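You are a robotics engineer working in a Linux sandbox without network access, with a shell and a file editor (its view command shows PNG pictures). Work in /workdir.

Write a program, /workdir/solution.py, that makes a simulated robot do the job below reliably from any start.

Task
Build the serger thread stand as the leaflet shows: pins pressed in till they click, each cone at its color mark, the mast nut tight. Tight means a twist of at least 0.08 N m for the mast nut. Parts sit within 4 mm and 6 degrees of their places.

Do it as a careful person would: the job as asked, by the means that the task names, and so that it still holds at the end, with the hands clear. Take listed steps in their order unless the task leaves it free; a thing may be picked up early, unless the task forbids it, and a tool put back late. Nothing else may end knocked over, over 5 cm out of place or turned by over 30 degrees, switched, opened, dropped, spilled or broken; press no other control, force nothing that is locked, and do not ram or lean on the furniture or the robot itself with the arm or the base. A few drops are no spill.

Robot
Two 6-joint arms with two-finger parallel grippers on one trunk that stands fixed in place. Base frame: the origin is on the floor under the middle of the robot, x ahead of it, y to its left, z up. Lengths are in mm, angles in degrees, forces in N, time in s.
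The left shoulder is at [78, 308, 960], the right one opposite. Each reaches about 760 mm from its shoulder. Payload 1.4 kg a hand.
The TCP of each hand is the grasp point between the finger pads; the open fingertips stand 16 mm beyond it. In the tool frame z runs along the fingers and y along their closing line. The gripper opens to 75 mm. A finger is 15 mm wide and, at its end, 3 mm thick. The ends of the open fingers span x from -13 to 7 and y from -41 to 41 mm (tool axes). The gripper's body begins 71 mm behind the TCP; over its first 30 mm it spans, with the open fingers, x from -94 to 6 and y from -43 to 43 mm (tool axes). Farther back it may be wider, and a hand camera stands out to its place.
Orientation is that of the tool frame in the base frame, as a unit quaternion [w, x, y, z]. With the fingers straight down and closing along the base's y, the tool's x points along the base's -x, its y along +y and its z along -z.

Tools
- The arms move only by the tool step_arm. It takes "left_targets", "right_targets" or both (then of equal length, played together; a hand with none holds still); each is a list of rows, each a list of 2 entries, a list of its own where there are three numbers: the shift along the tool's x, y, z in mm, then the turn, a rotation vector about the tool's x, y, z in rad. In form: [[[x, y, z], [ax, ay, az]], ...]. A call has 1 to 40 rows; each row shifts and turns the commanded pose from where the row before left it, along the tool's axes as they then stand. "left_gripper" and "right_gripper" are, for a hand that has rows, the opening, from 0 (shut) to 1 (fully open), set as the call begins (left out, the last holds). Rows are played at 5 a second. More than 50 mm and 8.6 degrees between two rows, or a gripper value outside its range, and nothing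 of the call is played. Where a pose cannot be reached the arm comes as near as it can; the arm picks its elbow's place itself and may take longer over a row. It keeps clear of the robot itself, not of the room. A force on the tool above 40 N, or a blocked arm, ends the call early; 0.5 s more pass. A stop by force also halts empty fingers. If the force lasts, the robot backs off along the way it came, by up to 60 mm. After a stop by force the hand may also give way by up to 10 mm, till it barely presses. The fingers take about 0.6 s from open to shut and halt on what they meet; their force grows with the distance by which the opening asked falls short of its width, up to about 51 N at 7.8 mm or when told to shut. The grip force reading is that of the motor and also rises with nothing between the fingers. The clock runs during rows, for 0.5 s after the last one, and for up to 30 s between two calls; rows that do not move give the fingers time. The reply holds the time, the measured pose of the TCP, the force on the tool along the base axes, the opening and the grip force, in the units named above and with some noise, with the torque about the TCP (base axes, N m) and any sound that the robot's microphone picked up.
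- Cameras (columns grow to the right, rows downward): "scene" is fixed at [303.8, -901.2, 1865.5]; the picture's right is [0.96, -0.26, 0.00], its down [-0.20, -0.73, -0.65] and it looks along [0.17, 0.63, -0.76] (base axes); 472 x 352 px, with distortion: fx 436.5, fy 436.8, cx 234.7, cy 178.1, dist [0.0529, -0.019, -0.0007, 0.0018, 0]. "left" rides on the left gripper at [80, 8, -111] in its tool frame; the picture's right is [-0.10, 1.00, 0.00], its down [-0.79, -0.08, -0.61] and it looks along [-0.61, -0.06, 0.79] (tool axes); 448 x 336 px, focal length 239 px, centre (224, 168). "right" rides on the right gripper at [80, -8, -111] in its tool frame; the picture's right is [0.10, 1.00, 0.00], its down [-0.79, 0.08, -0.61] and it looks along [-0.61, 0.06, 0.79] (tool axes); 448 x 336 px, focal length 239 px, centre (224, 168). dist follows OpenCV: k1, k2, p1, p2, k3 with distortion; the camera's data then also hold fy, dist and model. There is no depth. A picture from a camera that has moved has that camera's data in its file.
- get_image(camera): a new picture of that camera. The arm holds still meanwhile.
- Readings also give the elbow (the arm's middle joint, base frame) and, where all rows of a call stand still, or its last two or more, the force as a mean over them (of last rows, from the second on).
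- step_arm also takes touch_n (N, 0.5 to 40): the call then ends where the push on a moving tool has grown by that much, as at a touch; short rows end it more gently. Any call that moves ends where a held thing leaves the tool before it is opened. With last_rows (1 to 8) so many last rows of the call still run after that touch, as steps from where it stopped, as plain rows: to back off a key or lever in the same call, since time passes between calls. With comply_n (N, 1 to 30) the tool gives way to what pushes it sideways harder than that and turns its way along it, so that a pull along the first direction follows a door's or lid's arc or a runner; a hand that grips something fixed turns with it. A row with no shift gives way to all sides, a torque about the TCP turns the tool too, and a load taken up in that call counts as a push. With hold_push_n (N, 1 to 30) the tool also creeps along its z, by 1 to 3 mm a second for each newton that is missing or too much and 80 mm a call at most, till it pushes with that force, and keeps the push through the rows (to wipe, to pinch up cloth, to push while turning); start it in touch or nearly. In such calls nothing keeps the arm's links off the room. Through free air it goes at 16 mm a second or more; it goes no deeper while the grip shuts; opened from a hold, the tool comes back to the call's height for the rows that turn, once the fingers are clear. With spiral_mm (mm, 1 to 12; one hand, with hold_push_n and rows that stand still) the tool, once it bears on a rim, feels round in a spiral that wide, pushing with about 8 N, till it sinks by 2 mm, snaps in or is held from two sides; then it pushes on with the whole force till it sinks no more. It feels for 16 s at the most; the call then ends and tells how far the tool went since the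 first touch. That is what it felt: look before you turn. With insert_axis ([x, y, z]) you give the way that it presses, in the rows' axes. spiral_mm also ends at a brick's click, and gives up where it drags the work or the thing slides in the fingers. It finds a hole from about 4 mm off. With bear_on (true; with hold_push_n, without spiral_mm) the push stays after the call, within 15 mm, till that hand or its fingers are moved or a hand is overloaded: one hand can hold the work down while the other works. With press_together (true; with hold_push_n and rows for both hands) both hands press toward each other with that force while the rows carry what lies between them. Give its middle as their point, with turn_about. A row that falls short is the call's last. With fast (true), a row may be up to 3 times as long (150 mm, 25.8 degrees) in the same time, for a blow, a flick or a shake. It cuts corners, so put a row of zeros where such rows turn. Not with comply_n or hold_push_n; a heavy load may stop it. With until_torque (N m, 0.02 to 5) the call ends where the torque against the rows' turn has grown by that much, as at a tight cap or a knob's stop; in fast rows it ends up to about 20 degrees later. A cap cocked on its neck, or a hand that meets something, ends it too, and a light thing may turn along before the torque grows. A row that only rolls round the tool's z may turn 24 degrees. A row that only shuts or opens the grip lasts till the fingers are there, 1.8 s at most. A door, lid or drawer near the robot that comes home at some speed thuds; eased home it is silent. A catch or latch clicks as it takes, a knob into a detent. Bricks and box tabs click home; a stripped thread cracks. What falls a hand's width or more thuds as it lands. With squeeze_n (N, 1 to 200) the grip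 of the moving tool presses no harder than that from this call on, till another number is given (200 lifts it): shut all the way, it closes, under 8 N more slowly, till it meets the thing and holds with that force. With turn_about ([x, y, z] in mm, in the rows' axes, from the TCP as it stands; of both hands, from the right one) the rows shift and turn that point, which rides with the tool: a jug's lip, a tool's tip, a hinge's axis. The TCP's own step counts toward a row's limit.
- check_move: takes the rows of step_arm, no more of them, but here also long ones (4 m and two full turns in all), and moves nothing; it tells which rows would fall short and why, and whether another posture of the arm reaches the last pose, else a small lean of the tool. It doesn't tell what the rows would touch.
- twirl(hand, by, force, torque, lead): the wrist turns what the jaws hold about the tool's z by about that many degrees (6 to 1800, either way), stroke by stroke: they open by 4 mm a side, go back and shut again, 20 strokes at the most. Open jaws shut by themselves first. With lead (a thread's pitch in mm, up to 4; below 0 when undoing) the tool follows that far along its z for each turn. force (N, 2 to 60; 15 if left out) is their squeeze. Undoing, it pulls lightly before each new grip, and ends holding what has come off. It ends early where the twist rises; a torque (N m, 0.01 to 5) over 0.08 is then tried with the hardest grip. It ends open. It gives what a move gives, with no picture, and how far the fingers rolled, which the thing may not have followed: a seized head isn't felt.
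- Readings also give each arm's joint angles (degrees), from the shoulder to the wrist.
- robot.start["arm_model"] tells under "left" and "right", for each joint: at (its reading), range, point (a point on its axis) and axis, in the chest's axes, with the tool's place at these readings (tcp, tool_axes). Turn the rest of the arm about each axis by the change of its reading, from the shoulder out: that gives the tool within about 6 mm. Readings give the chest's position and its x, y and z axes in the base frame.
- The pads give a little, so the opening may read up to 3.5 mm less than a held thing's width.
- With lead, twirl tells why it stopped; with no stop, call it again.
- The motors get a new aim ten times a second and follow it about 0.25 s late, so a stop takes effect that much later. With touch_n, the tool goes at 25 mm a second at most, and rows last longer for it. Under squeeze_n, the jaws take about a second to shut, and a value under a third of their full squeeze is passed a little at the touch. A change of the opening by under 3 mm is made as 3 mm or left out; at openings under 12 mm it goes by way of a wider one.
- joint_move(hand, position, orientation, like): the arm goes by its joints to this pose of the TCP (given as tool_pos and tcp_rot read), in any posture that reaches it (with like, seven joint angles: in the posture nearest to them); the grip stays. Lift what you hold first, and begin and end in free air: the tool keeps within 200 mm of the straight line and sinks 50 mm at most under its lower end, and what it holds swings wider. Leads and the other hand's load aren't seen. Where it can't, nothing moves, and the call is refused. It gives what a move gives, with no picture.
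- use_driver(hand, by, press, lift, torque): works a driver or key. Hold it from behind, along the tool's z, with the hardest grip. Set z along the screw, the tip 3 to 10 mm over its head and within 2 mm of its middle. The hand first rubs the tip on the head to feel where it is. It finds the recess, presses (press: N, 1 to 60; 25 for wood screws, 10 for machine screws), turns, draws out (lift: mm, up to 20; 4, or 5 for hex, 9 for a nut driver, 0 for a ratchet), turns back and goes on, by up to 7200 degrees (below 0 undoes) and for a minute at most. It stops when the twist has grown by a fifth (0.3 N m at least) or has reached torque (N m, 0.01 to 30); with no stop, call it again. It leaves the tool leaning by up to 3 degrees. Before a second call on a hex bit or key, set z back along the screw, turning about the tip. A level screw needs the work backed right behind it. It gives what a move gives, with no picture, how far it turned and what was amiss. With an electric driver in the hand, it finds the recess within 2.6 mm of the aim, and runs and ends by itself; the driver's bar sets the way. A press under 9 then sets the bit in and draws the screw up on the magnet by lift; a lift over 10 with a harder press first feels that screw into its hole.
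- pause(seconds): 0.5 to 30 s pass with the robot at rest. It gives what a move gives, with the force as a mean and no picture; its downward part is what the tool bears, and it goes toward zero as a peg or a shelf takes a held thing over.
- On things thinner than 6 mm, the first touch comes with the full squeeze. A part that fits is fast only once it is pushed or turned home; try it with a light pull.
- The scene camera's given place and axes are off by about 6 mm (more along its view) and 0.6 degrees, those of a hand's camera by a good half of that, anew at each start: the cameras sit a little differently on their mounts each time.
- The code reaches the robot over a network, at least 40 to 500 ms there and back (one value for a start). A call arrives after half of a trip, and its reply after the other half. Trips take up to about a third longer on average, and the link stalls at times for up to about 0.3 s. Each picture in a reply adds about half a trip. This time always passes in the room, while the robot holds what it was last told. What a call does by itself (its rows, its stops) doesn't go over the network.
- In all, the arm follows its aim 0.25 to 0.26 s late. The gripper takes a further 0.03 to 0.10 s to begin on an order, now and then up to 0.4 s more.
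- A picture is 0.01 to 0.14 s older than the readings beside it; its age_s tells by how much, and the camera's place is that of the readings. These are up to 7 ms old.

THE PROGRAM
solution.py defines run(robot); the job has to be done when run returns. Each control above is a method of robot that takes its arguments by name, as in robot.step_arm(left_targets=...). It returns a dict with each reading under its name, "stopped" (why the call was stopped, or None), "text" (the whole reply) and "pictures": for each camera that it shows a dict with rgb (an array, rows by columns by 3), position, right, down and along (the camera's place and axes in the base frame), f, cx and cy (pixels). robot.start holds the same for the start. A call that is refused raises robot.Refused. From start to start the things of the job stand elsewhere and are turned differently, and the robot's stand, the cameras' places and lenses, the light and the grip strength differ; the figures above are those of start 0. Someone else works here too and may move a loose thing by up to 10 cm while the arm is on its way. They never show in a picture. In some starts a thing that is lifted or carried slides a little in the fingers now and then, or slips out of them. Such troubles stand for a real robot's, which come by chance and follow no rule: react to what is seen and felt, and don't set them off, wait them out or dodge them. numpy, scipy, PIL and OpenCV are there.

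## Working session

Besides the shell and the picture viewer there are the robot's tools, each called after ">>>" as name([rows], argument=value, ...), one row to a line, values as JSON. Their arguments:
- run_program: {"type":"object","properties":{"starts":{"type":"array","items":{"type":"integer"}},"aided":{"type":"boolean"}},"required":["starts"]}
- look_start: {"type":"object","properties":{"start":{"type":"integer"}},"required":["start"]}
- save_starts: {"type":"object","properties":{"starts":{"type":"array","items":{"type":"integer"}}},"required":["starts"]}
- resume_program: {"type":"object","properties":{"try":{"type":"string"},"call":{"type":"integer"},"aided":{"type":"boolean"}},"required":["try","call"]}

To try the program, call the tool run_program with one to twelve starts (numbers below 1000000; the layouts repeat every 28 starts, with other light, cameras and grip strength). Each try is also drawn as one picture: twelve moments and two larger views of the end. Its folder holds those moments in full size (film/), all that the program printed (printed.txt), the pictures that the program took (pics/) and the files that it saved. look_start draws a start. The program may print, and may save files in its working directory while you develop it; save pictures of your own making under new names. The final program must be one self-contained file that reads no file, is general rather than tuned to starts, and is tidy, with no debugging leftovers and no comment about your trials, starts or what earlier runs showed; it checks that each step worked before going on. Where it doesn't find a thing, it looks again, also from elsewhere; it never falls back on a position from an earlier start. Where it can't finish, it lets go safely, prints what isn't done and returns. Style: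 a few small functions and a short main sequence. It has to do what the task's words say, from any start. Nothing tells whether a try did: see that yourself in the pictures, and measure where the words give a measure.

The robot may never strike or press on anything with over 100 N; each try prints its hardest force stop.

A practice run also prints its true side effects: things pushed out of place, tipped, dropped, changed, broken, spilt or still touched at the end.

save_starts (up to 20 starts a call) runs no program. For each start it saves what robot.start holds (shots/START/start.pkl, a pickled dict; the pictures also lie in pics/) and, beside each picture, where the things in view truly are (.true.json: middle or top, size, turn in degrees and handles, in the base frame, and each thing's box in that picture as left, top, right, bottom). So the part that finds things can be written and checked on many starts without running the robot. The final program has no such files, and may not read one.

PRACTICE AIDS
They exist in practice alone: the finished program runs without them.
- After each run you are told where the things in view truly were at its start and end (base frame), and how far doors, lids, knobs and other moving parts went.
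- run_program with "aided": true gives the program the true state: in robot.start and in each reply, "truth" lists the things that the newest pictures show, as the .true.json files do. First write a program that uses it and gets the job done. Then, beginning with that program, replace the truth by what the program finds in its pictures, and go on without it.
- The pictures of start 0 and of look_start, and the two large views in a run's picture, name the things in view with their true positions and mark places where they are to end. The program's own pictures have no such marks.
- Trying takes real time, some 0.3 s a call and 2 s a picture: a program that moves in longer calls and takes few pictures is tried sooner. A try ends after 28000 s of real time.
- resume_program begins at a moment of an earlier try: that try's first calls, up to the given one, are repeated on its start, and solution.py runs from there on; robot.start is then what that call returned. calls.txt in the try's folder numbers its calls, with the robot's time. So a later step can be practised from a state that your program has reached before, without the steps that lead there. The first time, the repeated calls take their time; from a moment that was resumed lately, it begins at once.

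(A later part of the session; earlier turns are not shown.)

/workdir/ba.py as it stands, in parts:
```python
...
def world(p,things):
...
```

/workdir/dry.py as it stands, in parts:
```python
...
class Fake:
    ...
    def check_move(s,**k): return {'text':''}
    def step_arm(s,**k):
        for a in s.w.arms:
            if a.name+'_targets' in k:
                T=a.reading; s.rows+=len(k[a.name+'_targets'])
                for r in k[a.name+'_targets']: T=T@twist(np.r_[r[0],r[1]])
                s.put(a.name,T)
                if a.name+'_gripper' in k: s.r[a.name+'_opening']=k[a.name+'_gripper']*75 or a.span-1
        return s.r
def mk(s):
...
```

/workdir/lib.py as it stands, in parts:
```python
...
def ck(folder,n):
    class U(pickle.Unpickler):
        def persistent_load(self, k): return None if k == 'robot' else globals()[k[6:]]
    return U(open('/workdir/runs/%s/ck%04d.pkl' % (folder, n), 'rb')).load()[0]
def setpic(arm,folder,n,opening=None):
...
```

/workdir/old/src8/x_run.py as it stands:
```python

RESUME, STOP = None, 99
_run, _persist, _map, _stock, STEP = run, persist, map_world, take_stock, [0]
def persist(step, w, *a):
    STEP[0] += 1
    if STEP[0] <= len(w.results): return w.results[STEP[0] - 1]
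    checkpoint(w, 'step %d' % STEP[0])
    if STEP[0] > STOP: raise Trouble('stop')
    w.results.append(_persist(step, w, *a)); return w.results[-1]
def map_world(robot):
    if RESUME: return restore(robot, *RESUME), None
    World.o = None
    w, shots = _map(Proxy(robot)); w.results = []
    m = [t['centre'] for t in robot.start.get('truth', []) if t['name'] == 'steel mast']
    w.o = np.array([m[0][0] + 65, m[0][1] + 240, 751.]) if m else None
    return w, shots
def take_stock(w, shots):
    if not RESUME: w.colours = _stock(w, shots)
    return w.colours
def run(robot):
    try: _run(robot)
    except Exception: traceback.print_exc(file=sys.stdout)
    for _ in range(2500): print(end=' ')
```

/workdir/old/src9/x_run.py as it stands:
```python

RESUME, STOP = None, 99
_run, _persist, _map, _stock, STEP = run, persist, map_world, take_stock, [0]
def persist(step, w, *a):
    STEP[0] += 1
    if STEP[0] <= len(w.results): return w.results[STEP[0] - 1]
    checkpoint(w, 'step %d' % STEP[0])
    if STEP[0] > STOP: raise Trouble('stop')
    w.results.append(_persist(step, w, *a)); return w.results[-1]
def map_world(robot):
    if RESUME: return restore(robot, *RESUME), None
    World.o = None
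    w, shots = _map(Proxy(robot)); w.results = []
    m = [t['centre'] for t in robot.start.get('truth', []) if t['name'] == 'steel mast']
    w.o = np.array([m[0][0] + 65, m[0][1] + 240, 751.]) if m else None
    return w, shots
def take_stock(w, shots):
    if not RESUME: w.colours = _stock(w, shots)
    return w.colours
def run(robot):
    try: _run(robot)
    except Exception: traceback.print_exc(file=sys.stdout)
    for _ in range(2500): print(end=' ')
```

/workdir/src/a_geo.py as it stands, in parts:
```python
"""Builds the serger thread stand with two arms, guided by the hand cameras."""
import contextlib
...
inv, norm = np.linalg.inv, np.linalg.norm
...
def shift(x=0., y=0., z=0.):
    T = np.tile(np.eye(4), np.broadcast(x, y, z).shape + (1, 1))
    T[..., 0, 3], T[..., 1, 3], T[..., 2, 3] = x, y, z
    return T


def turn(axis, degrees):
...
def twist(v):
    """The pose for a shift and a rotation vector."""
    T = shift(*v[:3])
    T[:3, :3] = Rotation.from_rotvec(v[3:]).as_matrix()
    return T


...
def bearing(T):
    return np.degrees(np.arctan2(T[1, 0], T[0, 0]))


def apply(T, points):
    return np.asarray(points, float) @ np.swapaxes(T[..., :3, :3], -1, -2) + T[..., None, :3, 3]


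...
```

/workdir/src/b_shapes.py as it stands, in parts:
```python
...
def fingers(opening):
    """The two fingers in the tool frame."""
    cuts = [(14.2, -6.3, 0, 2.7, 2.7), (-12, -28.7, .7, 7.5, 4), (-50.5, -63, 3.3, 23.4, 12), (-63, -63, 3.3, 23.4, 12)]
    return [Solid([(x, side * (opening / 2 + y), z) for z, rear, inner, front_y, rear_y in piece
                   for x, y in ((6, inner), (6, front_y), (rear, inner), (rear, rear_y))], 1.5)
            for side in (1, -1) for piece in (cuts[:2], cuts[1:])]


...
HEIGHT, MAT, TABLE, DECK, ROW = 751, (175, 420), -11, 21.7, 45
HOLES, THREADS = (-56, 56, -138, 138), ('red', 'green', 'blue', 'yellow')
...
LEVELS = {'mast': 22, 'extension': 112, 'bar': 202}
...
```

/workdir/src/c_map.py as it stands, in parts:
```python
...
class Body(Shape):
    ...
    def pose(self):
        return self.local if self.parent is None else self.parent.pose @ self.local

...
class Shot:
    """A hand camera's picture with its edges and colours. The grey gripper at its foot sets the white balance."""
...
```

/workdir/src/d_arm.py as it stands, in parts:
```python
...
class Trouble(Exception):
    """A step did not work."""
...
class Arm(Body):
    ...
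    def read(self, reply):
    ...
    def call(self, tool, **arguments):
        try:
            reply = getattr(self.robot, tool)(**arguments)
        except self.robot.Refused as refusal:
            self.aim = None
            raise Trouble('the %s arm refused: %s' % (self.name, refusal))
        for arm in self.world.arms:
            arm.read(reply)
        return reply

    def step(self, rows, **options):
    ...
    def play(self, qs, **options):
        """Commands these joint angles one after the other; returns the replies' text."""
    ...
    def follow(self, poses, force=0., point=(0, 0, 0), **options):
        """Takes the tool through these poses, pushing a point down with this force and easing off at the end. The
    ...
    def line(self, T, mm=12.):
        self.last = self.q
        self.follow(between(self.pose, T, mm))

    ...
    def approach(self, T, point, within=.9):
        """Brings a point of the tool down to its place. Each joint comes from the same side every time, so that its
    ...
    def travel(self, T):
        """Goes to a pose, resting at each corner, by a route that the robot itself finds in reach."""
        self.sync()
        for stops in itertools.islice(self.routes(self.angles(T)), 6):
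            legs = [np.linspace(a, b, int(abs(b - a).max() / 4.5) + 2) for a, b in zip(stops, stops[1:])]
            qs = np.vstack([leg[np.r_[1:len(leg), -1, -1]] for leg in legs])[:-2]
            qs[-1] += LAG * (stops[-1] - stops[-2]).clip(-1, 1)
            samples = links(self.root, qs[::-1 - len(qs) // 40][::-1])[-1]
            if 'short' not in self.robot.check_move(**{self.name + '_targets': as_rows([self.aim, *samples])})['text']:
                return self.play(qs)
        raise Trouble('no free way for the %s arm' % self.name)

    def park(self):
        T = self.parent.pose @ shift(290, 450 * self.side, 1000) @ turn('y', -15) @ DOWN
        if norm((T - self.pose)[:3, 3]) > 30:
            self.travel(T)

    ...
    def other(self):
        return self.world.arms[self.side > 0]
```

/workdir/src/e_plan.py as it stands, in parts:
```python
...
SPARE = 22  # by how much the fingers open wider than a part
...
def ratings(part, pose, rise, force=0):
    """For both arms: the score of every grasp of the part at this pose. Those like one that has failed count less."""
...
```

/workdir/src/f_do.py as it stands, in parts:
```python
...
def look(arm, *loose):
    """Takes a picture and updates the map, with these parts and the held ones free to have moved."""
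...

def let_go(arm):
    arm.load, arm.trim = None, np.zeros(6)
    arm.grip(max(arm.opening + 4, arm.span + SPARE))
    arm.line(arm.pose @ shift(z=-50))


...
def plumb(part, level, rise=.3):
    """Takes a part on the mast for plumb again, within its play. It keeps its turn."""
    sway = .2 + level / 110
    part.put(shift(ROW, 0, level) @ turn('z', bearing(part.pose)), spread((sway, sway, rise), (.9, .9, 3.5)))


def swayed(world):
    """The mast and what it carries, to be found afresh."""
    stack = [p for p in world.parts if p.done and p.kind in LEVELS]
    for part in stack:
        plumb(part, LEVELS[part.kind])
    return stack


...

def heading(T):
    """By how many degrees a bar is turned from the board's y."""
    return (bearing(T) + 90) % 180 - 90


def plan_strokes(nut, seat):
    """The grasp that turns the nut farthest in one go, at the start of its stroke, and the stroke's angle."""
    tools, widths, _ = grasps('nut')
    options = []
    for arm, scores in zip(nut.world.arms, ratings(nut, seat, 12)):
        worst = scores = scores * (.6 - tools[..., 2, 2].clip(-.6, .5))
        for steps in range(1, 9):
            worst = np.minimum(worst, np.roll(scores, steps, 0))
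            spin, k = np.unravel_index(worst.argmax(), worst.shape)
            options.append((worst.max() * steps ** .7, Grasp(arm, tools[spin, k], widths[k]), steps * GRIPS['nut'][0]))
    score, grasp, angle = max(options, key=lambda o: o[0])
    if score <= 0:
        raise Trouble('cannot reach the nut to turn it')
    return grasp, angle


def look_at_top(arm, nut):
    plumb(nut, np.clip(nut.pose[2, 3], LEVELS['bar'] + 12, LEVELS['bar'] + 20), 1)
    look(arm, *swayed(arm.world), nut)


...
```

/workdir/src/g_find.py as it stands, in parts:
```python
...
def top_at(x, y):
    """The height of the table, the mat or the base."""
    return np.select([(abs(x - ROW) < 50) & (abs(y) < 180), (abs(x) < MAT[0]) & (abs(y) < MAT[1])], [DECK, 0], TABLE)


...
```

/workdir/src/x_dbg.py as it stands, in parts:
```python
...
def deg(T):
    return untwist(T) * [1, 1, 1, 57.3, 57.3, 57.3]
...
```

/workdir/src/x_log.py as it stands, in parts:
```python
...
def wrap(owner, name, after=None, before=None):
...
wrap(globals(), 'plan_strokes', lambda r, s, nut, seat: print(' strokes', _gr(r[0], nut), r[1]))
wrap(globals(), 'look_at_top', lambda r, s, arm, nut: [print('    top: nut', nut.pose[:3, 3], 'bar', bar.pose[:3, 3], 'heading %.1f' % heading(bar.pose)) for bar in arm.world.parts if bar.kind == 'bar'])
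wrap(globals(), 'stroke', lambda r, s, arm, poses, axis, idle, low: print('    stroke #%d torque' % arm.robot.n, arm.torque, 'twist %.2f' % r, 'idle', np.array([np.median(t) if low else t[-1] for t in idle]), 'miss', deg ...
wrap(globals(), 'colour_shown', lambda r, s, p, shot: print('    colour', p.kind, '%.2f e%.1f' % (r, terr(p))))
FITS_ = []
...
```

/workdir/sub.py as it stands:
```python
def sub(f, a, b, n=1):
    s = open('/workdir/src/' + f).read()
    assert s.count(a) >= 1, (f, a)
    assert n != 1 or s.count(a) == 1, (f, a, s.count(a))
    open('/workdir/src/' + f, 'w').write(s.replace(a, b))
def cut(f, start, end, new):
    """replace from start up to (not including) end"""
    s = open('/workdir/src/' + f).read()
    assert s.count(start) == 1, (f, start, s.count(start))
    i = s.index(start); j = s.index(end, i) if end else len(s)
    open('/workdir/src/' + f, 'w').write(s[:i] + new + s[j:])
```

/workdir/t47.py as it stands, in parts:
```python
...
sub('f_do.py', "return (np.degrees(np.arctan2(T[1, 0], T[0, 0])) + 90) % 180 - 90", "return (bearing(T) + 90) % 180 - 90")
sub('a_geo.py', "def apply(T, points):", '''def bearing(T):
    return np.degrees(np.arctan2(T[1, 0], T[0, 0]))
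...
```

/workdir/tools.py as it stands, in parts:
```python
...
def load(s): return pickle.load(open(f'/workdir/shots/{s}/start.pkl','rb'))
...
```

```bash
cd /workdir; grep -vE "hover|bore" runs/039_start353/printed.txt | sed -e 's/\[[^]]*\] *|/|/g' -e 's/tool \[[^]]*\]//' -e 's/miss \[[^]]*\]//' | cut -c1-210 | tail -64
```

```text
  look 157 #702 right  mat 0.97 racks 0.83 base 0.97 | mast m0.00 s0 e0.0 | extension m0.00 s0 e0.1 | bar m0.88 s136 e0.6 | nut m0.55 s71 e0.4 [-0.57 -1.11  0.09  0.12  0.21  0.03]
    top: nut [ 46.25   0.06 220.49] bar [ 45.55  -0.22 201.93] heading 2.4
    stroke #708 torque [0.0, 0.07, 0.06] twist 0.00 idle [0.08 0.07 0.04]  open 25.6
  look 158 #711 right  mat 0.95 racks 0.94 base 1.00 | mast m0.93 s13 e0.4 | extension m0.78 s16 e0.5 | bar m0.82 s169 e0.2 | nut m0.56 s76 e0.4 [-0.18 -0.19 -0.09  0.26 -0.11  0.29]
    top: nut [ 45.25  -0.06 220.4 ] bar [ 45.03  -0.11 201.8 ] heading -5.3
    stroke #718 torque [0.07, -0.06, 0.07] twist 0.00 idle [0.11 0.05 0.09]  open 26.2
    stroke #725 torque [0.05, -0.04, 0.0] twist 0.00 idle [0.07 0.02 0.01]  open 25.4
  look 159 #728 right  mat 0.96 racks 0.86 base 0.98 | mast m1.00 s13 e0.4 | extension m0.82 s16 e0.3 | bar m0.79 s171 e0.5 | nut m0.62 s75 e1.1 [-0.27 -0.48 -0.32  0.23 -0.13 -0.05]
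    top: nut [ 45.55   0.01 220.08] bar [ 45.53   0.1  201.91] heading -5.8
    stroke #735 torque [-0.03, 0.05, 0.02] twist 0.00 idle [-0.03  0.02  0.02]  open 26.0
    stroke #742 torque [-0.02, -0.01, 0.01] twist 0.00 idle [0.04 0.04 0.  ]  open 25.4
  look 160 #745 right  mat 0.94 racks 0.88 base 1.00 | mast m0.93 s14 e0.4 | extension m0.64 s19 e0.1 | bar m0.74 s175 e0.9 | nut m0.59 s75 e1.0 [-0.42 -0.69 -0.48  0.25 -0.26  0.08]
    top: nut [ 45.81  -0.01 219.61] bar [ 45.87   0.18 201.92] heading -6.2
    stroke #751 torque [0.0, 0.12, 0.06] twist 0.00 idle [-0.03  0.04  0.04]  open 26.0
    stroke #758 torque [0.02, 0.04, 0.02] twist 0.00 idle [0.1  0.08 0.  ]  open 25.4
  look 161 #761 right  mat 0.95 racks 0.90 base 1.00 | mast m0.93 s14 e0.4 | extension m0.67 s19 e0.6 | bar m0.83 s172 e0.3 | nut m0.65 s75 e1.2 [-0.47 -0.5  -0.52  0.2  -0.12 -0.09]
    top: nut [ 45.67  -0.15 219.09] bar [ 45.22   0.26 201.95] heading -6.6
    stroke #767 torque [0.04, -0.02, 0.07] twist 0.00 idle [0.05 0.03 0.1 ]  open 26.0
    stroke #774 torque [-0.05, 0.09, 0.09] twist 0.00 idle [0.05 0.07 0.06]  open 25.4
  look 162 #777 right  mat 0.97 racks 0.89 base 1.00 | mast m0.79 s32 e0.9 | extension m0.82 s21 e0.6 | bar m0.79 s176 e0.6 | nut m0.71 s75 e0.7 [-0.3  -0.26 -0.34  0.22 -0.3   0.34]
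    top: nut [ 45.38  -0.13 218.75] bar [ 45.21   0.6  201.98] heading -7.0
    stroke #782 torque [-0.02, 0.06, -0.01] twist 0.00 idle [ 0.05  0.01 -0.02]  open 26.0
    stroke #789 torque [-0.02, -0.01, 0.03] twist 0.00 idle [0.08 0.03 0.02]  open 25.4
  look 163 #792 right  mat 0.95 racks 0.90 base 0.97 | mast m0.80 s24 e0.3 | extension m0.85 s20 e0.3 | bar m0.78 s170 e0.8 | nut m0.66 s76 e1.4 | low cone* m0.41 s26 e1.7
    top: nut [ 45.72  -0.5  218.19] bar [ 45.68   0.46 201.94] heading -6.6
    stroke #797 torque [-0.05, 0.07, -0.01] twist 0.00 idle [ 0.03 -0.02 -0.01]  open 26.0
    stroke #804 torque [0.07, 0.0, 0.05] twist 0.00 idle [0.02 0.01 0.06]  open 25.4
  look 164 #807 right  mat 0.95 racks 0.91 base 1.00 | mast m0.66 s31 e0.4 | extension m0.46 s42 e0.5 | bar m0.78 s179 e0.6 | nut m0.64 s75 e1.6 | low cone* m0.45 s29 e1.7
    top: nut [ 45.26  -0.48 217.66] bar [ 45.12   0.59 202.01] heading -7.3
    stroke #813 torque [0.0, 0.02, -0.05] twist 0.00 idle [ 0.04  0.05 -0.08]  open 26.0
    stroke #820 torque [0.03, 0.03, 0.02] twist 0.00 idle [0.04 0.05 0.01]  open 25.6
  look 165 #823 right  mat 0.94 racks 0.92 base 0.97 | mast m0.78 s39 e1.0 | extension m0.74 s22 e0.4 | bar m0.78 s175 e0.8 | nut m0.63 s76 e1.3 | low cone* m0.37 s27 e1.7
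    top: nut [ 45.52  -0.55 217.11] bar [ 45.56   0.59 201.96] heading -7.0
    stroke #828 torque [0.05, -0.08, 0.03] twist 0.00 idle [0.08 0.05 0.03]  open 26.0
    stroke #836 torque [-0.01, 0.07, 0.02] twist 0.00 idle [0.06 0.06 0.01]  open 25.6
  look 166 #839 right  mat 0.95 racks 0.92 base 0.97 | mast m0.67 s37 e0.9 | extension m0.59 s30 e0.1 | bar m0.84 s179 e0.6 | nut m0.65 s76 e1.7 | low cone* m0.40 s22 e1.7
    top: nut [ 45.4   -0.69 216.62] bar [ 45.31   0.54 201.98] heading -7.9
    stroke #846 torque [0.09, -0.1, 0.01] twist 0.00 idle [0.07 0.05 0.05]  open 26.0
    stroke #853 torque [0.04, 0.01, 0.02] twist 0.00 idle [ 0.08 -0.    0.03]  open 25.6
  look 167 #856 right  mat 0.95 racks 0.91 base 0.97 | mast m0.71 s43 e0.9 | extension m0.68 s31 e0.3 | bar m0.78 s183 e0.8 | nut m0.68 s75 e1.2 | low cone* m0.37 s28 e1.7
    top: nut [ 45.45  -0.44 216.08] bar [ 45.27   0.78 202.05] heading -8.3
    stroke #861 torque [-0.05, 0.09, 0.08] twist 0.05 idle [0.05 0.05 0.03]  open 26.0
    stroke #869 torque [0.07, -0.05, 0.02] twist 0.04 idle [0.05 0.05 0.03]  open 25.6
  look 168 #872 right  mat 0.95 racks 0.89 base 0.97 | mast m0.89 s36 e0.2 | extension m0.64 s32 e0.2 | bar m0.84 s185 e0.6 | nut m0.61 s75 e1.5 | low cone* m0.43 s26 e1.7
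    top: nut [ 45.44  -0.61 215.42] bar [ 45.33   0.51 202.01] heading -8.9
      #879 step_arm: stopped in row 7 (right hand): the torque grew by the amount asked; the commanded pose is now the measured one | 
    stroke #879 torque [-0.03, 0.02, 0.05] twist 0.00 idle [0.05 0.05 0.03]  open 25.4
      #887 step_arm: stopped in row 6 (right hand): the torque grew by the amount asked; the commanded pose is now the measured one | 
      #889 step_arm: stopped in row 6 (right hand): the torque grew by the amount asked; the commanded pose is now the measured one | 
    stroke #889 torque [-0.02, 0.06, 0.13] twist 0.09 idle [0.05 0.05 0.03]  open 26.0
  look 169 #893 right  mat 0.94 racks 0.90 base 0.89 | mast m0.00 s0 e0.0 | extension m0.49 s8 e1.8 | bar m0.82 s123 e2.0 | nut m0.67 s74 e1.1 [-0.33 -0.42 -0.32  0.09 -0.22 -0.12]
    top: nut [ 45.53  -0.07 215.1 ] bar [ 45.32   1.93 202.04] heading 1.6
    stroke #897 torque [-0.02, 0.06, 0.43] twist 0.38 idle [0.05 0.05 0.03]  open 25.4
    stroke #902 torque [0.07, 0.08, 0.36] twist 0.31 idle [0.05 0.05 0.03]  open 26.0
  look 170 #903 right  mat 0.98 racks 0.84 base 0.75 | mast m0.61 s56 e0.4 | extension m0.55 s74 e1.1 | bar m0.82 s117 e1.2 | nut m0.83 s58 e0.4 | low cone* m0.45 s164 e1.7 | low holder* m0.43 s28 e0.7
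    top: nut [ 43.9    0.3  214.33] bar [ 44.32   1.2  202.08] heading -16.2
  look 171 #905 right  mat 1.00 racks 0.76 base 0.98 | mast m0.72 s68 e0.1 | extension m0.91 s74 e0.9 | bar m0.87 s117 e0.2 | nut m0.77 s58 e0.5 [ 0.11 -0.46 -0.37  0.3  -0.06  0.07]
    top: nut [ 45.34   0.33 213.95] bar [ 45.22   0.08 202.01] heading -7.7
  look 172 #907 right  mat 0.91 racks 0.79 base 0.87 | mast m0.65 s68 e0.6 | extension m0.67 s86 e2.3 | bar m0.87 s118 e1.2 | nut m0.77 s57 e1.9 | low cone* m0.45 s133 e1.6
    top: nut [ 45.86  -0.29 214.07] bar [ 45.58  -0.98 202.03] heading -1.7
  look 173 #911 right  mat 0.95 racks 0.93 base 0.98 | mast m1.00 s8 e0.3 | extension m0.00 s3 e0.1 | bar m0.80 s176 e1.3 | nut m0.60 s75 e0.6 | low cone* m0.43 s26 e1.6
    top: nut [ 45.31   0.47 213.98] bar [ 45.21   0.31 202.2 ] heading -2.5
The stand is built.
                                                                                                                                                                                                                  
```

```bash
cd /workdir && export OMP_NUM_THREADS=1 OPENBLAS_NUM_THREADS=1; cat > t48.py <<'EOF'
from lib import *
out=[]
for d in sorted(glob.glob('runs/038*'))[:6]:
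    f=os.path.basename(d); last=None
    for l in open(d+'/printed.txt'):
        if l.startswith('  look'): last=l.split()
        if l.startswith('CHECK') and '#'+l.split()[1]==last[2]:
            w=ck(f,int(l.split()[1])); arm=w.arms[last[3]=='right']; b=arm.reading; setpic(arm,f,int(last[1])); out.append(deg(inv(b)@arm.reading))
out=np.array(out); print(len(out),np.percentile(norm(out[:,:3],axis=1),[10,50,90,100]),np.percentile(norm(out[:,3:],axis=1),[10,50,90,100]))
EOF
python t48.py; grep -rn "get_image" old/src1/*.py src/x_*.py | head
```

```text
96 [1.33 1.87 2.52 3.63] [0.1  0.16 0.24 0.31]
old/src1/d_arm.py:236:        return Shot(self.robot.get_image(camera=self.name)['pictures'][self.name]['rgb'])
src/x_log.py:9:            odd = [l for l in r['text'].split('\n') if k != 'get_image' and ('short' in l or not l.startswith(('left', 'right', 'chest', 't:', 'stops so', 'stopped in', 'truth', 'every row'))) and l.strip()]
```

```bash
cd /workdir && export OMP_NUM_THREADS=1 OPENBLAS_NUM_THREADS=1; cat > t48.py <<'EOF'
from lib import *
for d in sorted(glob.glob('runs/038*'))[:3]:
    f=os.path.basename(d); last=None; out=[]
    for l in open(d+'/printed.txt'):
        if l.startswith('  look'): last=l.split()
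        if l.startswith('CHECK') and '#'+l.split()[1]==last[2]:
            w=ck(f,int(l.split()[1])); arm=w.arms[last[3]=='right']; b=arm.reading; setpic(arm,f,int(last[1])); out.append((arm.name,int(last[1]),deg(inv(b)@arm.reading)))
    for o in sorted(out,key=lambda o:o[:2])[::2]: print(f[-3:],*o)
for s in (0,1,2):
    st=tl.load(s)
    for n,side in (('left',1),('right',-1)):
        w,x,y,z=st[n+'_tcp_rot']; T=twist(np.r_[st[n+'_tool_pos'],Rotation.from_quat([x,y,z,w]).as_rotvec()]); print(s,n,apply(inv(T),[st['pictures'][n]['position']])[0], list(st['pictures'][n]))
EOF
python t48.py
```

```text
336 left 27 [ 1.13 -0.03  1.18  0.02 -0.05 -0.07]
336 left 82 [ 1.4   0.06  0.98 -0.03 -0.11 -0.08]
336 left 98 [ 1.68 -0.    1.05 -0.05  0.07 -0.15]
336 left 151 [ 1.19  0.02  1.02 -0.06 -0.12 -0.08]
336 right 18 [-1.4  -1.7   1.05 -0.05 -0.05  0.1 ]
336 right 51 [-1.34 -1.44  0.98 -0.03  0.01  0.15]
336 right 67 [-1.53 -0.22  0.99 -0.12 -0.09  0.01]
336 right 129 [-0.92 -1.7   1.46 -0.02 -0.09  0.13]
338 left 18 [ 1.86  1.32  1.28 -0.    0.07 -0.13]
338 left 34 [ 1.21 -0.82  1.26  0.04 -0.03 -0.02]
338 left 81 [ 0.98  0.11  1.13 -0.02 -0.09 -0.07]
338 left 97 [ 1.4  -0.14  1.32 -0.04 -0.06 -0.14]
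338 left 125 [ 1.1   0.25  0.82  0.05 -0.02 -0.07]
338 right 50 [ 0.61 -1.55 -1.4   0.06 -0.    0.2 ]
338 right 66 [ 0.57 -0.96 -1.77 -0.02  0.02  0.09]
338 right 133 [ 1.04 -1.24 -1.37  0.05  0.    0.1 ]
343 left 18 [ 1.16 -0.23  0.89  0.03 -0.12 -0.07]
343 left 34 [ 0.97 -0.24  0.88  0.11 -0.22  0.  ]
343 left 52 [ 1.31 -0.16  1.12  0.06 -0.14 -0.03]
343 left 88 [ 0.99 -0.1   1.12  0.11 -0.08 -0.15]
343 left 104 [ 0.93 -0.66  0.16  0.09 -0.14 -0.  ]
343 left 132 [ 1.09 -0.17  0.68  0.19 -0.02 -0.16]
343 left 148 [ 1.08 -0.14  0.94  0.18 -0.16 -0.1 ]
343 right 74 [ 1.6  -2.77 -0.83  0.21  0.    0.15]
0 left [  81.14    7.74 -109.98] ['position', 'right', 'down', 'along', 'f', 'cx', 'cy', 'age_s', 'rgb']
0 right [  80.5    -9.52 -112.56] ['position', 'right', 'down', 'along', 'f', 'cx', 'cy', 'age_s', 'rgb']
1 left [  81.73    7.69 -109.99] ['position', 'right', 'down', 'along', 'f', 'cx', 'cy', 'age_s', 'rgb']
1 right [  80.91   -9.26 -112.41] ['position', 'right', 'down', 'along', 'f', 'cx', 'cy', 'age_s', 'rgb']
2 left [  81.17    7.92 -110.15] ['position', 'right', 'down', 'along', 'f', 'cx', 'cy', 'age_s', 'rgb']
2 right [  80.9    -9.23 -112.06] ['position', 'right', 'down', 'along', 'f', 'cx', 'cy', 'age_s', 'rgb']
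```

```bash
cd /workdir && cat > solution.py <<'EOF'
def run(robot):
    r = robot.step_arm(left_targets=[[[0, 12, 0], [0, 0, 0]]] * 4)
    print(r['left_tool_pos'], r['t'])
    for _ in range(2):
        r = robot.get_image(camera='left')
        print(list(r), r.get('left_tool_pos'), r.get('t'), r['pictures']['left']['position'], r['text'][:300])
    r = robot.check_move(left_targets=[[[0, 12, 0], [0, 0, 0]]] * 4)
    print(list(r), r['text'])
EOF
```

```text
(no output)
```

>>> run_program(starts=[353], aided=true)

```text
start 353: the program ran to its end; ended at 2 s after 4 calls; force stops 0; side effects: none; picture: runs/040_start353/film.png
truly, at the start (base frame, mm): cone holder middle [430.0, -275.0, 768.0], turned -90.0 degrees; serger cone middle [515.0, 325.0, 803.0], turned -90.0 degrees; cone holder middle [277.0, -456.0, 764.0], turned -153.0 degrees; serger cone middle [425.0, 325.0, 803.0], turned -90.0 degrees; cone holder middle [518.0, -308.0, 768.0], turned -47.0 degrees; serger cone middle [515.0, 233.0, 803.0], turned -90.0 degrees; cone holder middle [613.0, -382.0, 763.0], turned 113.0 degrees; serger cone middle [425.0, 233.0, 803.0], turned -90.0 degrees; steel mast middle [350.0, -260.0, 806.0], turned -90.0 degrees; mast extension middle [350.0, -320.0, 807.0], turned -90.0 degrees; thread guide bar middle [308.0, 25.0, 757.0], turned -122.0 degrees; spool pin middle [345.0, 345.0, 799.0], turned -90.0 degrees; spool pin middle [345.0, 299.0, 799.0], turned -90.0 degrees; spool pin middle [345.0, 253.0, 799.0], turned -90.0 degrees; spool pin middle [345.0, 207.0, 799.0], turned -90.0 degrees; mast nut middle [288.0, -379.0, 759.0], turned -134.0 degrees
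truly, at the end (base frame, mm): cone holder middle [430.0, -275.0, 768.0], turned -90.0 degrees; serger cone middle [515.0, 325.0, 803.0], turned -90.0 degrees; cone holder middle [277.0, -456.0, 764.0], turned -153.0 degrees; serger cone middle [425.0, 325.0, 803.0], turned -90.0 degrees; cone holder middle [518.0, -308.0, 768.0], turned -47.0 degrees; serger cone middle [515.0, 233.0, 803.0], turned -90.0 degrees; cone holder middle [613.0, -382.0, 763.0], turned 113.0 degrees; serger cone middle [425.0, 233.0, 803.0], turned -90.0 degrees; steel mast middle [350.0, -260.0, 806.0], turned -90.0 degrees; mast extension middle [350.0, -320.0, 807.0], turned -90.0 degrees; thread guide bar middle [308.0, 25.0, 757.0], turned -122.0 degrees; spool pin middle [345.0, 345.0, 799.0], turned -90.0 degrees; spool pin middle [345.0, 299.0, 799.0], turned -90.0 degrees; spool pin middle [345.0, 253.0, 799.0], turned -90.0 degrees; spool pin middle [345.0, 207.0, 799.0], turned -90.0 degrees; mast nut middle [288.0, -379.0, 759.0], turned -134.0 degrees
[294.2, 453.8, 973.1] 1.4
['stopped', 'text', 'taken', 'truth', 'pictures'] None None [ 213.2  459.8 1084.1] taken
['stopped', 'text', 'taken', 'truth', 'pictures'] None None [ 213.3  459.8 1084.1] taken
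['stopped', 'text', 'every row is in reach', 'truth', 'pictures'] every row is in reach
```

```bash
cd /workdir && cat runs/040*/printed.txt | cut -c1-900
```

```text
[294.2, 453.8, 973.1] 1.4
['stopped', 'text', 'taken', 'truth', 'pictures'] None None [ 213.2  459.8 1084.1] taken
['stopped', 'text', 'taken', 'truth', 'pictures'] None None [ 213.3  459.8 1084.1] taken
['stopped', 'text', 'every row is in reach', 'truth', 'pictures'] every row is in reach
```

```bash
cd /workdir && export OMP_NUM_THREADS=1 OPENBLAS_NUM_THREADS=1; cat > t49.py <<'EOF'
from sub import *
cut('f_do.py', "def look_at_top(arm, nut):", None, '''class Screwing:
    """The moves that screw the nut down on the bar."""

    def __init__(self, nut, bar):
        self.nut, self.bar, self.turned = nut, bar, 0
        self.take_aim()
        (self.arm, self.grasp, self.arm.span), self.angle = plan_strokes(nut, self.seat)
        self.idle = [[.06] for _ in range(1 + self.angle // 36)]  # the free nut's twists, for each piece of a stroke

    def take_aim(self):
        self.seat = shift(*apply(self.bar.pose, [(0, 0, self.bar.high[2])])[0])
        self.height = np.clip(self.nut.pose[2, 3] - self.seat[2, 3], 0, 7)

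    def tool(self, degrees=0, lift=0):
        return self.seat @ turn('z', degrees) @ shift(z=self.height + lift) @ self.grasp

    def inspect(self):
        plumb(self.nut, np.clip(self.nut.pose[2, 3], LEVELS['bar'] + 12, LEVELS['bar'] + 20), 1)
        look(self.arm, *swayed(self.arm.world), self.nut)

    def skew(self):
        """By how many degrees the bar has been carried along, beyond its share of the mast's play."""
        return 88 - (bearing(self.bar.pose) + 90) % 180

    def holds(self):
        return self.arm.opening > self.arm.span - 5

    def close_in(self):
        self.arm.other.park()
        self.arm.grip(self.arm.span + SPARE)
        self.arm.travel(self.tool(0, 12 - self.height) @ shift(z=-45))
        self.inspect()
        self.take_aim()
        self.arm.line(self.tool(0, 8))

    def grip(self, squeeze):
        self.take_aim()
        self.arm.approach(self.tool(), inv(self.grasp)[:3, 3], 1.5)
        self.arm.grip(0, squeeze)
        if not self.holds():
            self.nut.known = False
            raise Trouble('missed the nut')

    def stroke(self):
        """Turns the nut in short pieces, since a tight one soon rolls out of the fingers. Returns how far the twist
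        has risen over that of the free nut, once the nut is nearly down."""
        arm, axis, low, rise = self.arm, self.seat[:3, 3], self.height < 2.5, 0
        poses = self.tool(np.linspace(0, -self.angle, self.angle // 5 + 1))
        for piece, idle in zip(np.array_split(poses, len(self.idle)), self.idle):
            with contextlib.suppress(Trouble):
                arm.follow(piece, 2, axis, until_torque=.25 if low else 1)
            if not self.holds():
                break
            felt = arm.torque[2] + np.cross(arm.pose[:3, 3] - axis, arm.force)[2] / 1000
            if not low:
                idle.append(felt)
            elif (rise := felt - np.median(idle)) > .15:
                break
        self.turned = bearing(arm.pose @ inv(self.tool()))
        return rise

    def straighten(self):
        for _ in range(3 * self.holds()):
            self.inspect()
            self.turned += np.clip(self.skew(), 0, 8)
            self.arm.follow([self.tool(self.turned)] * 2)

    def swing_back(self):
        self.arm.grip(self.arm.span + SPARE)
        self.arm.follow(self.tool(np.linspace(self.turned, 0, self.angle // 6), 9))


def tighten(nut, bar):
    """Screws the nut down until its twist has risen in three strokes in a row, and sets the bar straight again."""
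    screwing, tight, squeeze = Screwing(nut, bar), 0, 27
    screwing.close_in()
    for k, turns in enumerate(np.arange(0, 11, screwing.angle / 360)):
        screwing.grip(squeeze)
        rise = screwing.stroke()
        tight = tight + 1 if rise > .09 else 0
        if rise < .15 and (tight or turns > 7.5):
            squeeze = min(squeeze + 8, 60)
        if tight > 2:
            screwing.straighten()
        screwing.swing_back()
        if k % 2 == 0 or tight > 2:
            screwing.inspect()
        if tight > 2 and abs(screwing.skew()) < 2.5:
            return back_off(screwing.arm)
    raise Trouble('the nut does not get tight')
''')
cut('f_do.py', "def heading(T):", "def plan_strokes(", "")
sub('f_do.py', """def let_go(arm):
    arm.load, arm.trim = None, np.zeros(6)
    arm.grip(max(arm.opening + 4, arm.span + SPARE))
    arm.line(arm.pose @ shift(z=-50))
""", """def back_off(arm):
    arm.trim = np.zeros(6)
    arm.line(arm.pose @ shift(z=-50))


def let_go(arm):
    arm.load = None
    arm.grip(max(arm.opening + 4, arm.span + SPARE))
    back_off(arm)
""")
sub('d_arm.py', """        for arm in self.world.arms:
            arm.read(reply)
        return reply""", """        for arm in self.world.arms:
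            if arm.name + '_tool_pos' in reply:
                arm.read(reply)
        return reply""")
sub('d_arm.py', "self.robot.check_move(**{", "self.call('check_move', **{")
sub('d_arm.py', """        return Shot(self.robot.get_image(camera=self.name)['pictures'][self.name]['rgb'])""",
'''        """A picture, once the soft arm has come to rest and has been read again."""
        self.call('pause', seconds=.5)
        return Shot(self.call('get_image', camera=self.name)['pictures'][self.name]['rgb'])''')
sub('x_log.py', "wrap(globals(), 'look_at_top', lambda r, s, arm, nut: [print('    top: nut', nut.pose[:3, 3], 'bar', bar.pose[:3, 3], 'heading %.1f' % heading(bar.pose)) for bar in arm.world.parts if bar.kind == 'bar'])",
"wrap(Screwing, 'inspect', lambda r, s, m: print('    top: nut', m.nut.pose[:3, 3], 'bar', m.bar.pose[:3, 3], 'heading %.1f' % (-2 - m.skew())))")
cut('x_log.py', "wrap(globals(), 'stroke'", "wrap(globals(), 'colour_shown'", "wrap(Screwing, 'stroke', lambda r, s, m: print('    stroke #%d torque' % m.arm.robot.n, m.arm.torque, 'twist %.2f' % r, 'idle', np.array([np.median(t) if m.height < 2.5 else t[-1] for t in m.idle]), 'turned %.0f' % m.turned, 'open', m.arm.opening))\n")
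sub('a_geo.py', '"""Builds the serger thread stand with two arms, guided by the hand cameras."""', '''"""Builds the serger thread stand with two arms: pins, holders, cones, mast, extension, guide bar and nut.

The arms' readings are too rough for fits of a millimetre. So the outlines of the kit's shapes are fitted to the hand
cameras' pictures, and one Kalman filter keeps the poses of all parts and the errors of both arms. Grasps, hand-overs
and routes are planned on that map; each part is felt into its seat and seen there before the next is taken.
"""''')
EOF
python t49.py; cat > t50.py <<'EOF'
from dry import *
import dry
for s in map(int,sys.argv[1:]):
    dry.OUT=[]; w=mk(s); P=lambda k:[p for p in w.parts if p.kind==k]
    for k,z in (('pin',9.7),('holder',21.7),('cone',25.6)):
        for p,y in zip(P(k),HOLES): p.local=shift(ROW,y,z)
    for k,z in LEVELS.items(): P(k)[0].local=shift(ROW,0,z)
    nut=P('nut')[0]; print('layout',s,-w.trunk.local[:3,3])
    for x in (-25,12,82,115,150,195):
        row=[]
        for y in (-200,-130,-70,0,70,130,200):
            nut.local=shift(x,y,top_at(np.array(x),np.array(y))); row.append(np.max(ratings(nut,nut.pose,30)))
        print(x,np.array(row))
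EOF
(python t50.py 8 12 > r0.txt 2>&1 & python t50.py 2 0 > r1.txt 2>&1; wait); cat r0.txt r1.txt
```

```text
layout 8 [415. -20. 751.]
-25 [0.69 0.63 0.61 0.6  0.61 0.62 0.7 ]
12 [0.71 0.57 0.62 0.58 0.61 0.56 0.7 ]
82 [ 0.54 -0.86 -0.86 -0.86 -0.86 -0.86  0.54]
115 [ 0.76 -0.86 -0.86 -0.86 -0.86 -0.86  0.76]
150 [0.74 0.7  0.64 0.57 0.57 0.7  0.71]
195 [ 0.68 -0.86 -0.86 -0.86 -0.86 -0.86  0.69]
layout 12 [515.  80. 751.]
-25 [0.71 0.62 0.61 0.62 0.64 0.65 0.69]
12 [0.69 0.57 0.61 0.59 0.61 0.59 0.72]
82 [ 0.53 -0.86 -0.86 -0.86 -0.86 -0.86  0.45]
115 [ 0.16 -0.86 -0.86 -0.86 -0.86 -0.86  0.47]
150 [ 0.62 -0.86 -0.86 -0.86 -0.86 -0.86  0.64]
195 [-0.86 -0.86 -0.86 -0.86 -0.86 -0.86  0.4 ]
layout 2 [465.  80. 751.]
-25 [0.71 0.61 0.61 0.62 0.63 0.64 0.69]
12 [0.69 0.56 0.6  0.58 0.61 0.58 0.72]
82 [ 0.53 -0.86 -0.86 -0.86 -0.86 -0.86  0.68]
115 [ 0.56 -0.86 -0.86 -0.86 -0.86 -0.86  0.71]
150 [ 0.66  0.57 -0.86 -0.86  0.42  0.54  0.69]
195 [ 0.6  -0.86 -0.86 -0.86 -0.86 -0.86  0.62]
layout 0 [565. -20. 751.]
-25 [0.69 0.64 0.63 0.62 0.62 0.63 0.69]
12 [0.57 0.58 0.61 0.59 0.61 0.57 0.57]
82 [-0.86 -0.86 -0.86 -0.86 -0.86 -0.86 -0.86]
115 [-0.86 -0.86 -0.86 -0.86 -0.86 -0.86 -0.86]
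150 [ 0.21 -0.86 -0.86 -0.86 -0.86 -0.86 -0.86]
195 [-0.86 -0.86 -0.86 -0.86 -0.86 -0.86 -0.86]
```

```bash
cd /workdir && cat build.sh && cat src/x_run.py && wc -l src/*.py && cat src/h_main.py
```

```text
#!/bin/bash
cd /workdir; cat src/[a-h]_*.py "$@" > solution.py; python -m py_compile solution.py

RESUME, STOP = ('038_start353', 613), 99
_run, _persist, _map, _stock, STEP = run, persist, map_world, take_stock, [0]
def persist(step, w, *a):
    STEP[0] += 1
    if STEP[0] <= len(w.results): return w.results[STEP[0] - 1]
    checkpoint(w, 'step %d' % STEP[0])
    if STEP[0] > STOP: raise Trouble('stop')
    w.results.append(_persist(step, w, *a)); return w.results[-1]
def map_world(robot):
    if RESUME: return restore(robot, *RESUME), None
    World.o = None
    w, shots = _map(Proxy(robot)); w.results = []
    m = [t['centre'] for t in robot.start.get('truth', []) if t['name'] == 'steel mast']
    w.o = np.array([m[0][0] + 65, m[0][1] + 240, 751.]) if m else None
    return w, shots
def take_stock(w, shots):
    if not RESUME: w.colours = _stock(w, shots)
    return w.colours
def run(robot):
    try: _run(robot)
    except Exception: traceback.print_exc(file=sys.stdout)
    for _ in range(2500): print(end=' ')
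  103 src/a_geo.py
  133 src/b_shapes.py
  274 src/c_map.py
  266 src/d_arm.py
  148 src/e_plan.py
  389 src/f_do.py
  276 src/g_find.py
  107 src/h_main.py
   27 src/x_chk.py
   20 src/x_dbg.py
   43 src/x_exp.py
   72 src/x_log.py
    9 src/x_only.py
   23 src/x_run.py
   11 src/x_settle.py
    8 src/x_short.py
   29 src/x_survey.py
 1938 total


# ---------------------------------------------------------------- the job

def take_stock(world, shots):
    """Puts the parts on the map; returns the colours of the marks."""
    racked = [('pin', shift(*xy, 2)) for xy in RACK] + [(kind, shift(*xy)) for kind, xy in BLOCKS.items()]
    world.parts += [Body(world, kind, pose, spread(.5, .5)) for kind, pose in racked]
    for part in world.parts:
        part.steady = True
    shots = shots + survey(world)
    for kind, colour in [('cone', c) for c in THREADS] + [('bar', 'white')] + [('holder', 'white')] * 4 + [('nut', 'dark')]:
        part = Body(world, kind, shift(), spread(0, 0))
        part.colour = colour
        world.parts.append(part)
        locate(part, shots)
    return read_marks(world, shots)


def get_clear(world):
    """After a trouble: notes what has left the fingers, opens the empty hands and takes both hands up."""
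    world.arms[0].call('pause', seconds=1)
    for arm in sorted(world.arms, key=lambda a: bool(a.load)):
        arm.trim = np.zeros(6)
        if arm.has_dropped():
            arm.load.put(arm.load.pose, spread(0, 0))
            arm.load.known, arm.load = False, None
        if not arm.load and clearance(arm.outline(arm.q, arm.opening)[0], world.parts) < 15:
            let_go(arm)
        poses = shift(z=np.arange(110, 0, -10)) @ arm.pose
        for pose, q, room in zip(poses, *arm.rough(poses)):
            if room > 1 and pose[2, 3] < 290 and (arm.load or arm.free(arm.q, q, (arm.q, q), 2)):
                arm.line(pose, 6)
                break


def persist(step, world, *arguments):
    """Does a step, and tries it again from a safe place if it goes wrong."""
    for _ in range(8):
        try:
            return step(world, *arguments)
        except Trouble as trouble:
            print('Trouble:', trouble)
            with contextlib.suppress(Trouble):
                get_clear(world)
    raise Trouble('too many tries at one step')


def install(world, kind, host, seat, colour=None):
    """Puts a part of this kind on its seat, which is given in the host's frame, and returns it."""
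    parts = [p for p in world.parts if p.kind == kind and not p.done and colour in (None, p.colour)]
    arm = next((a for a in world.arms if a.load), None)
    if not arm:
        for part in world.parts:
            if not part.known:
                search(part, *[host.pose @ seat] * (part in parts))
    if arm or not any(sits(part, host.pose @ seat) for part in parts):
        mount(arm or bring(parts, host.pose @ seat), host, seat)
    part = next(p for p in parts if sits(p, host.pose @ seat))
    part.done = True
    return part


def fasten(world, bar):
    nut = next(p for p in world.parts if p.kind == 'nut')
    install(world, 'nut', bar, shift(z=18))
    nut.done = False
    tighten(nut, bar)
    nut.done = True


def build(world, colours):
    pins = [persist(install, world, 'pin', world.fixed[2], shift(ROW, y, DECK - 12)) for y in HOLES]
    for pin in pins:
        persist(install, world, 'holder', pin, shift(z=12))
    lying = [p.colour for p in world.parts if p.kind == 'cone' and p.pose[2, 2] < .5]
    for pin, colour in sorted(zip(pins, colours), key=lambda job: job[1] in lying):
        persist(install, world, 'cone', pin, shift(z=15.9), colour)
    mast = persist(install, world, 'mast', world.fixed[3], shift(ROW, 0, 22))
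    extension = persist(install, world, 'extension', mast, shift(z=90))
    lengthwise = turn('z', -90 * round(bearing(extension.pose) / 90))
    bar = persist(install, world, 'bar', extension, shift(z=89.8) @ lengthwise)
    world.parts[-1].known = False
    persist(fasten, world, bar)


def withdraw(world):
    """Puts down what the hands still hold and takes them away."""
    for arm in world.arms:
        with contextlib.suppress(Trouble):
            if arm.load:
                unload(arm, anyhow=True)
        with contextlib.suppress(Trouble):
            arm.park()


def run(robot):
    try:
        world, shots = map_world(robot)
    except Trouble as trouble:
        return print('Nothing is done:', trouble)
    try:
        build(world, take_stock(world, shots))
        print('The stand is built.')
    except Trouble as trouble:
        print('Gave up: %s. Not in place or not tight: %s.' % (trouble, ', '.join(p.kind for p in world.parts if not p.done)))
    withdraw(world)
```

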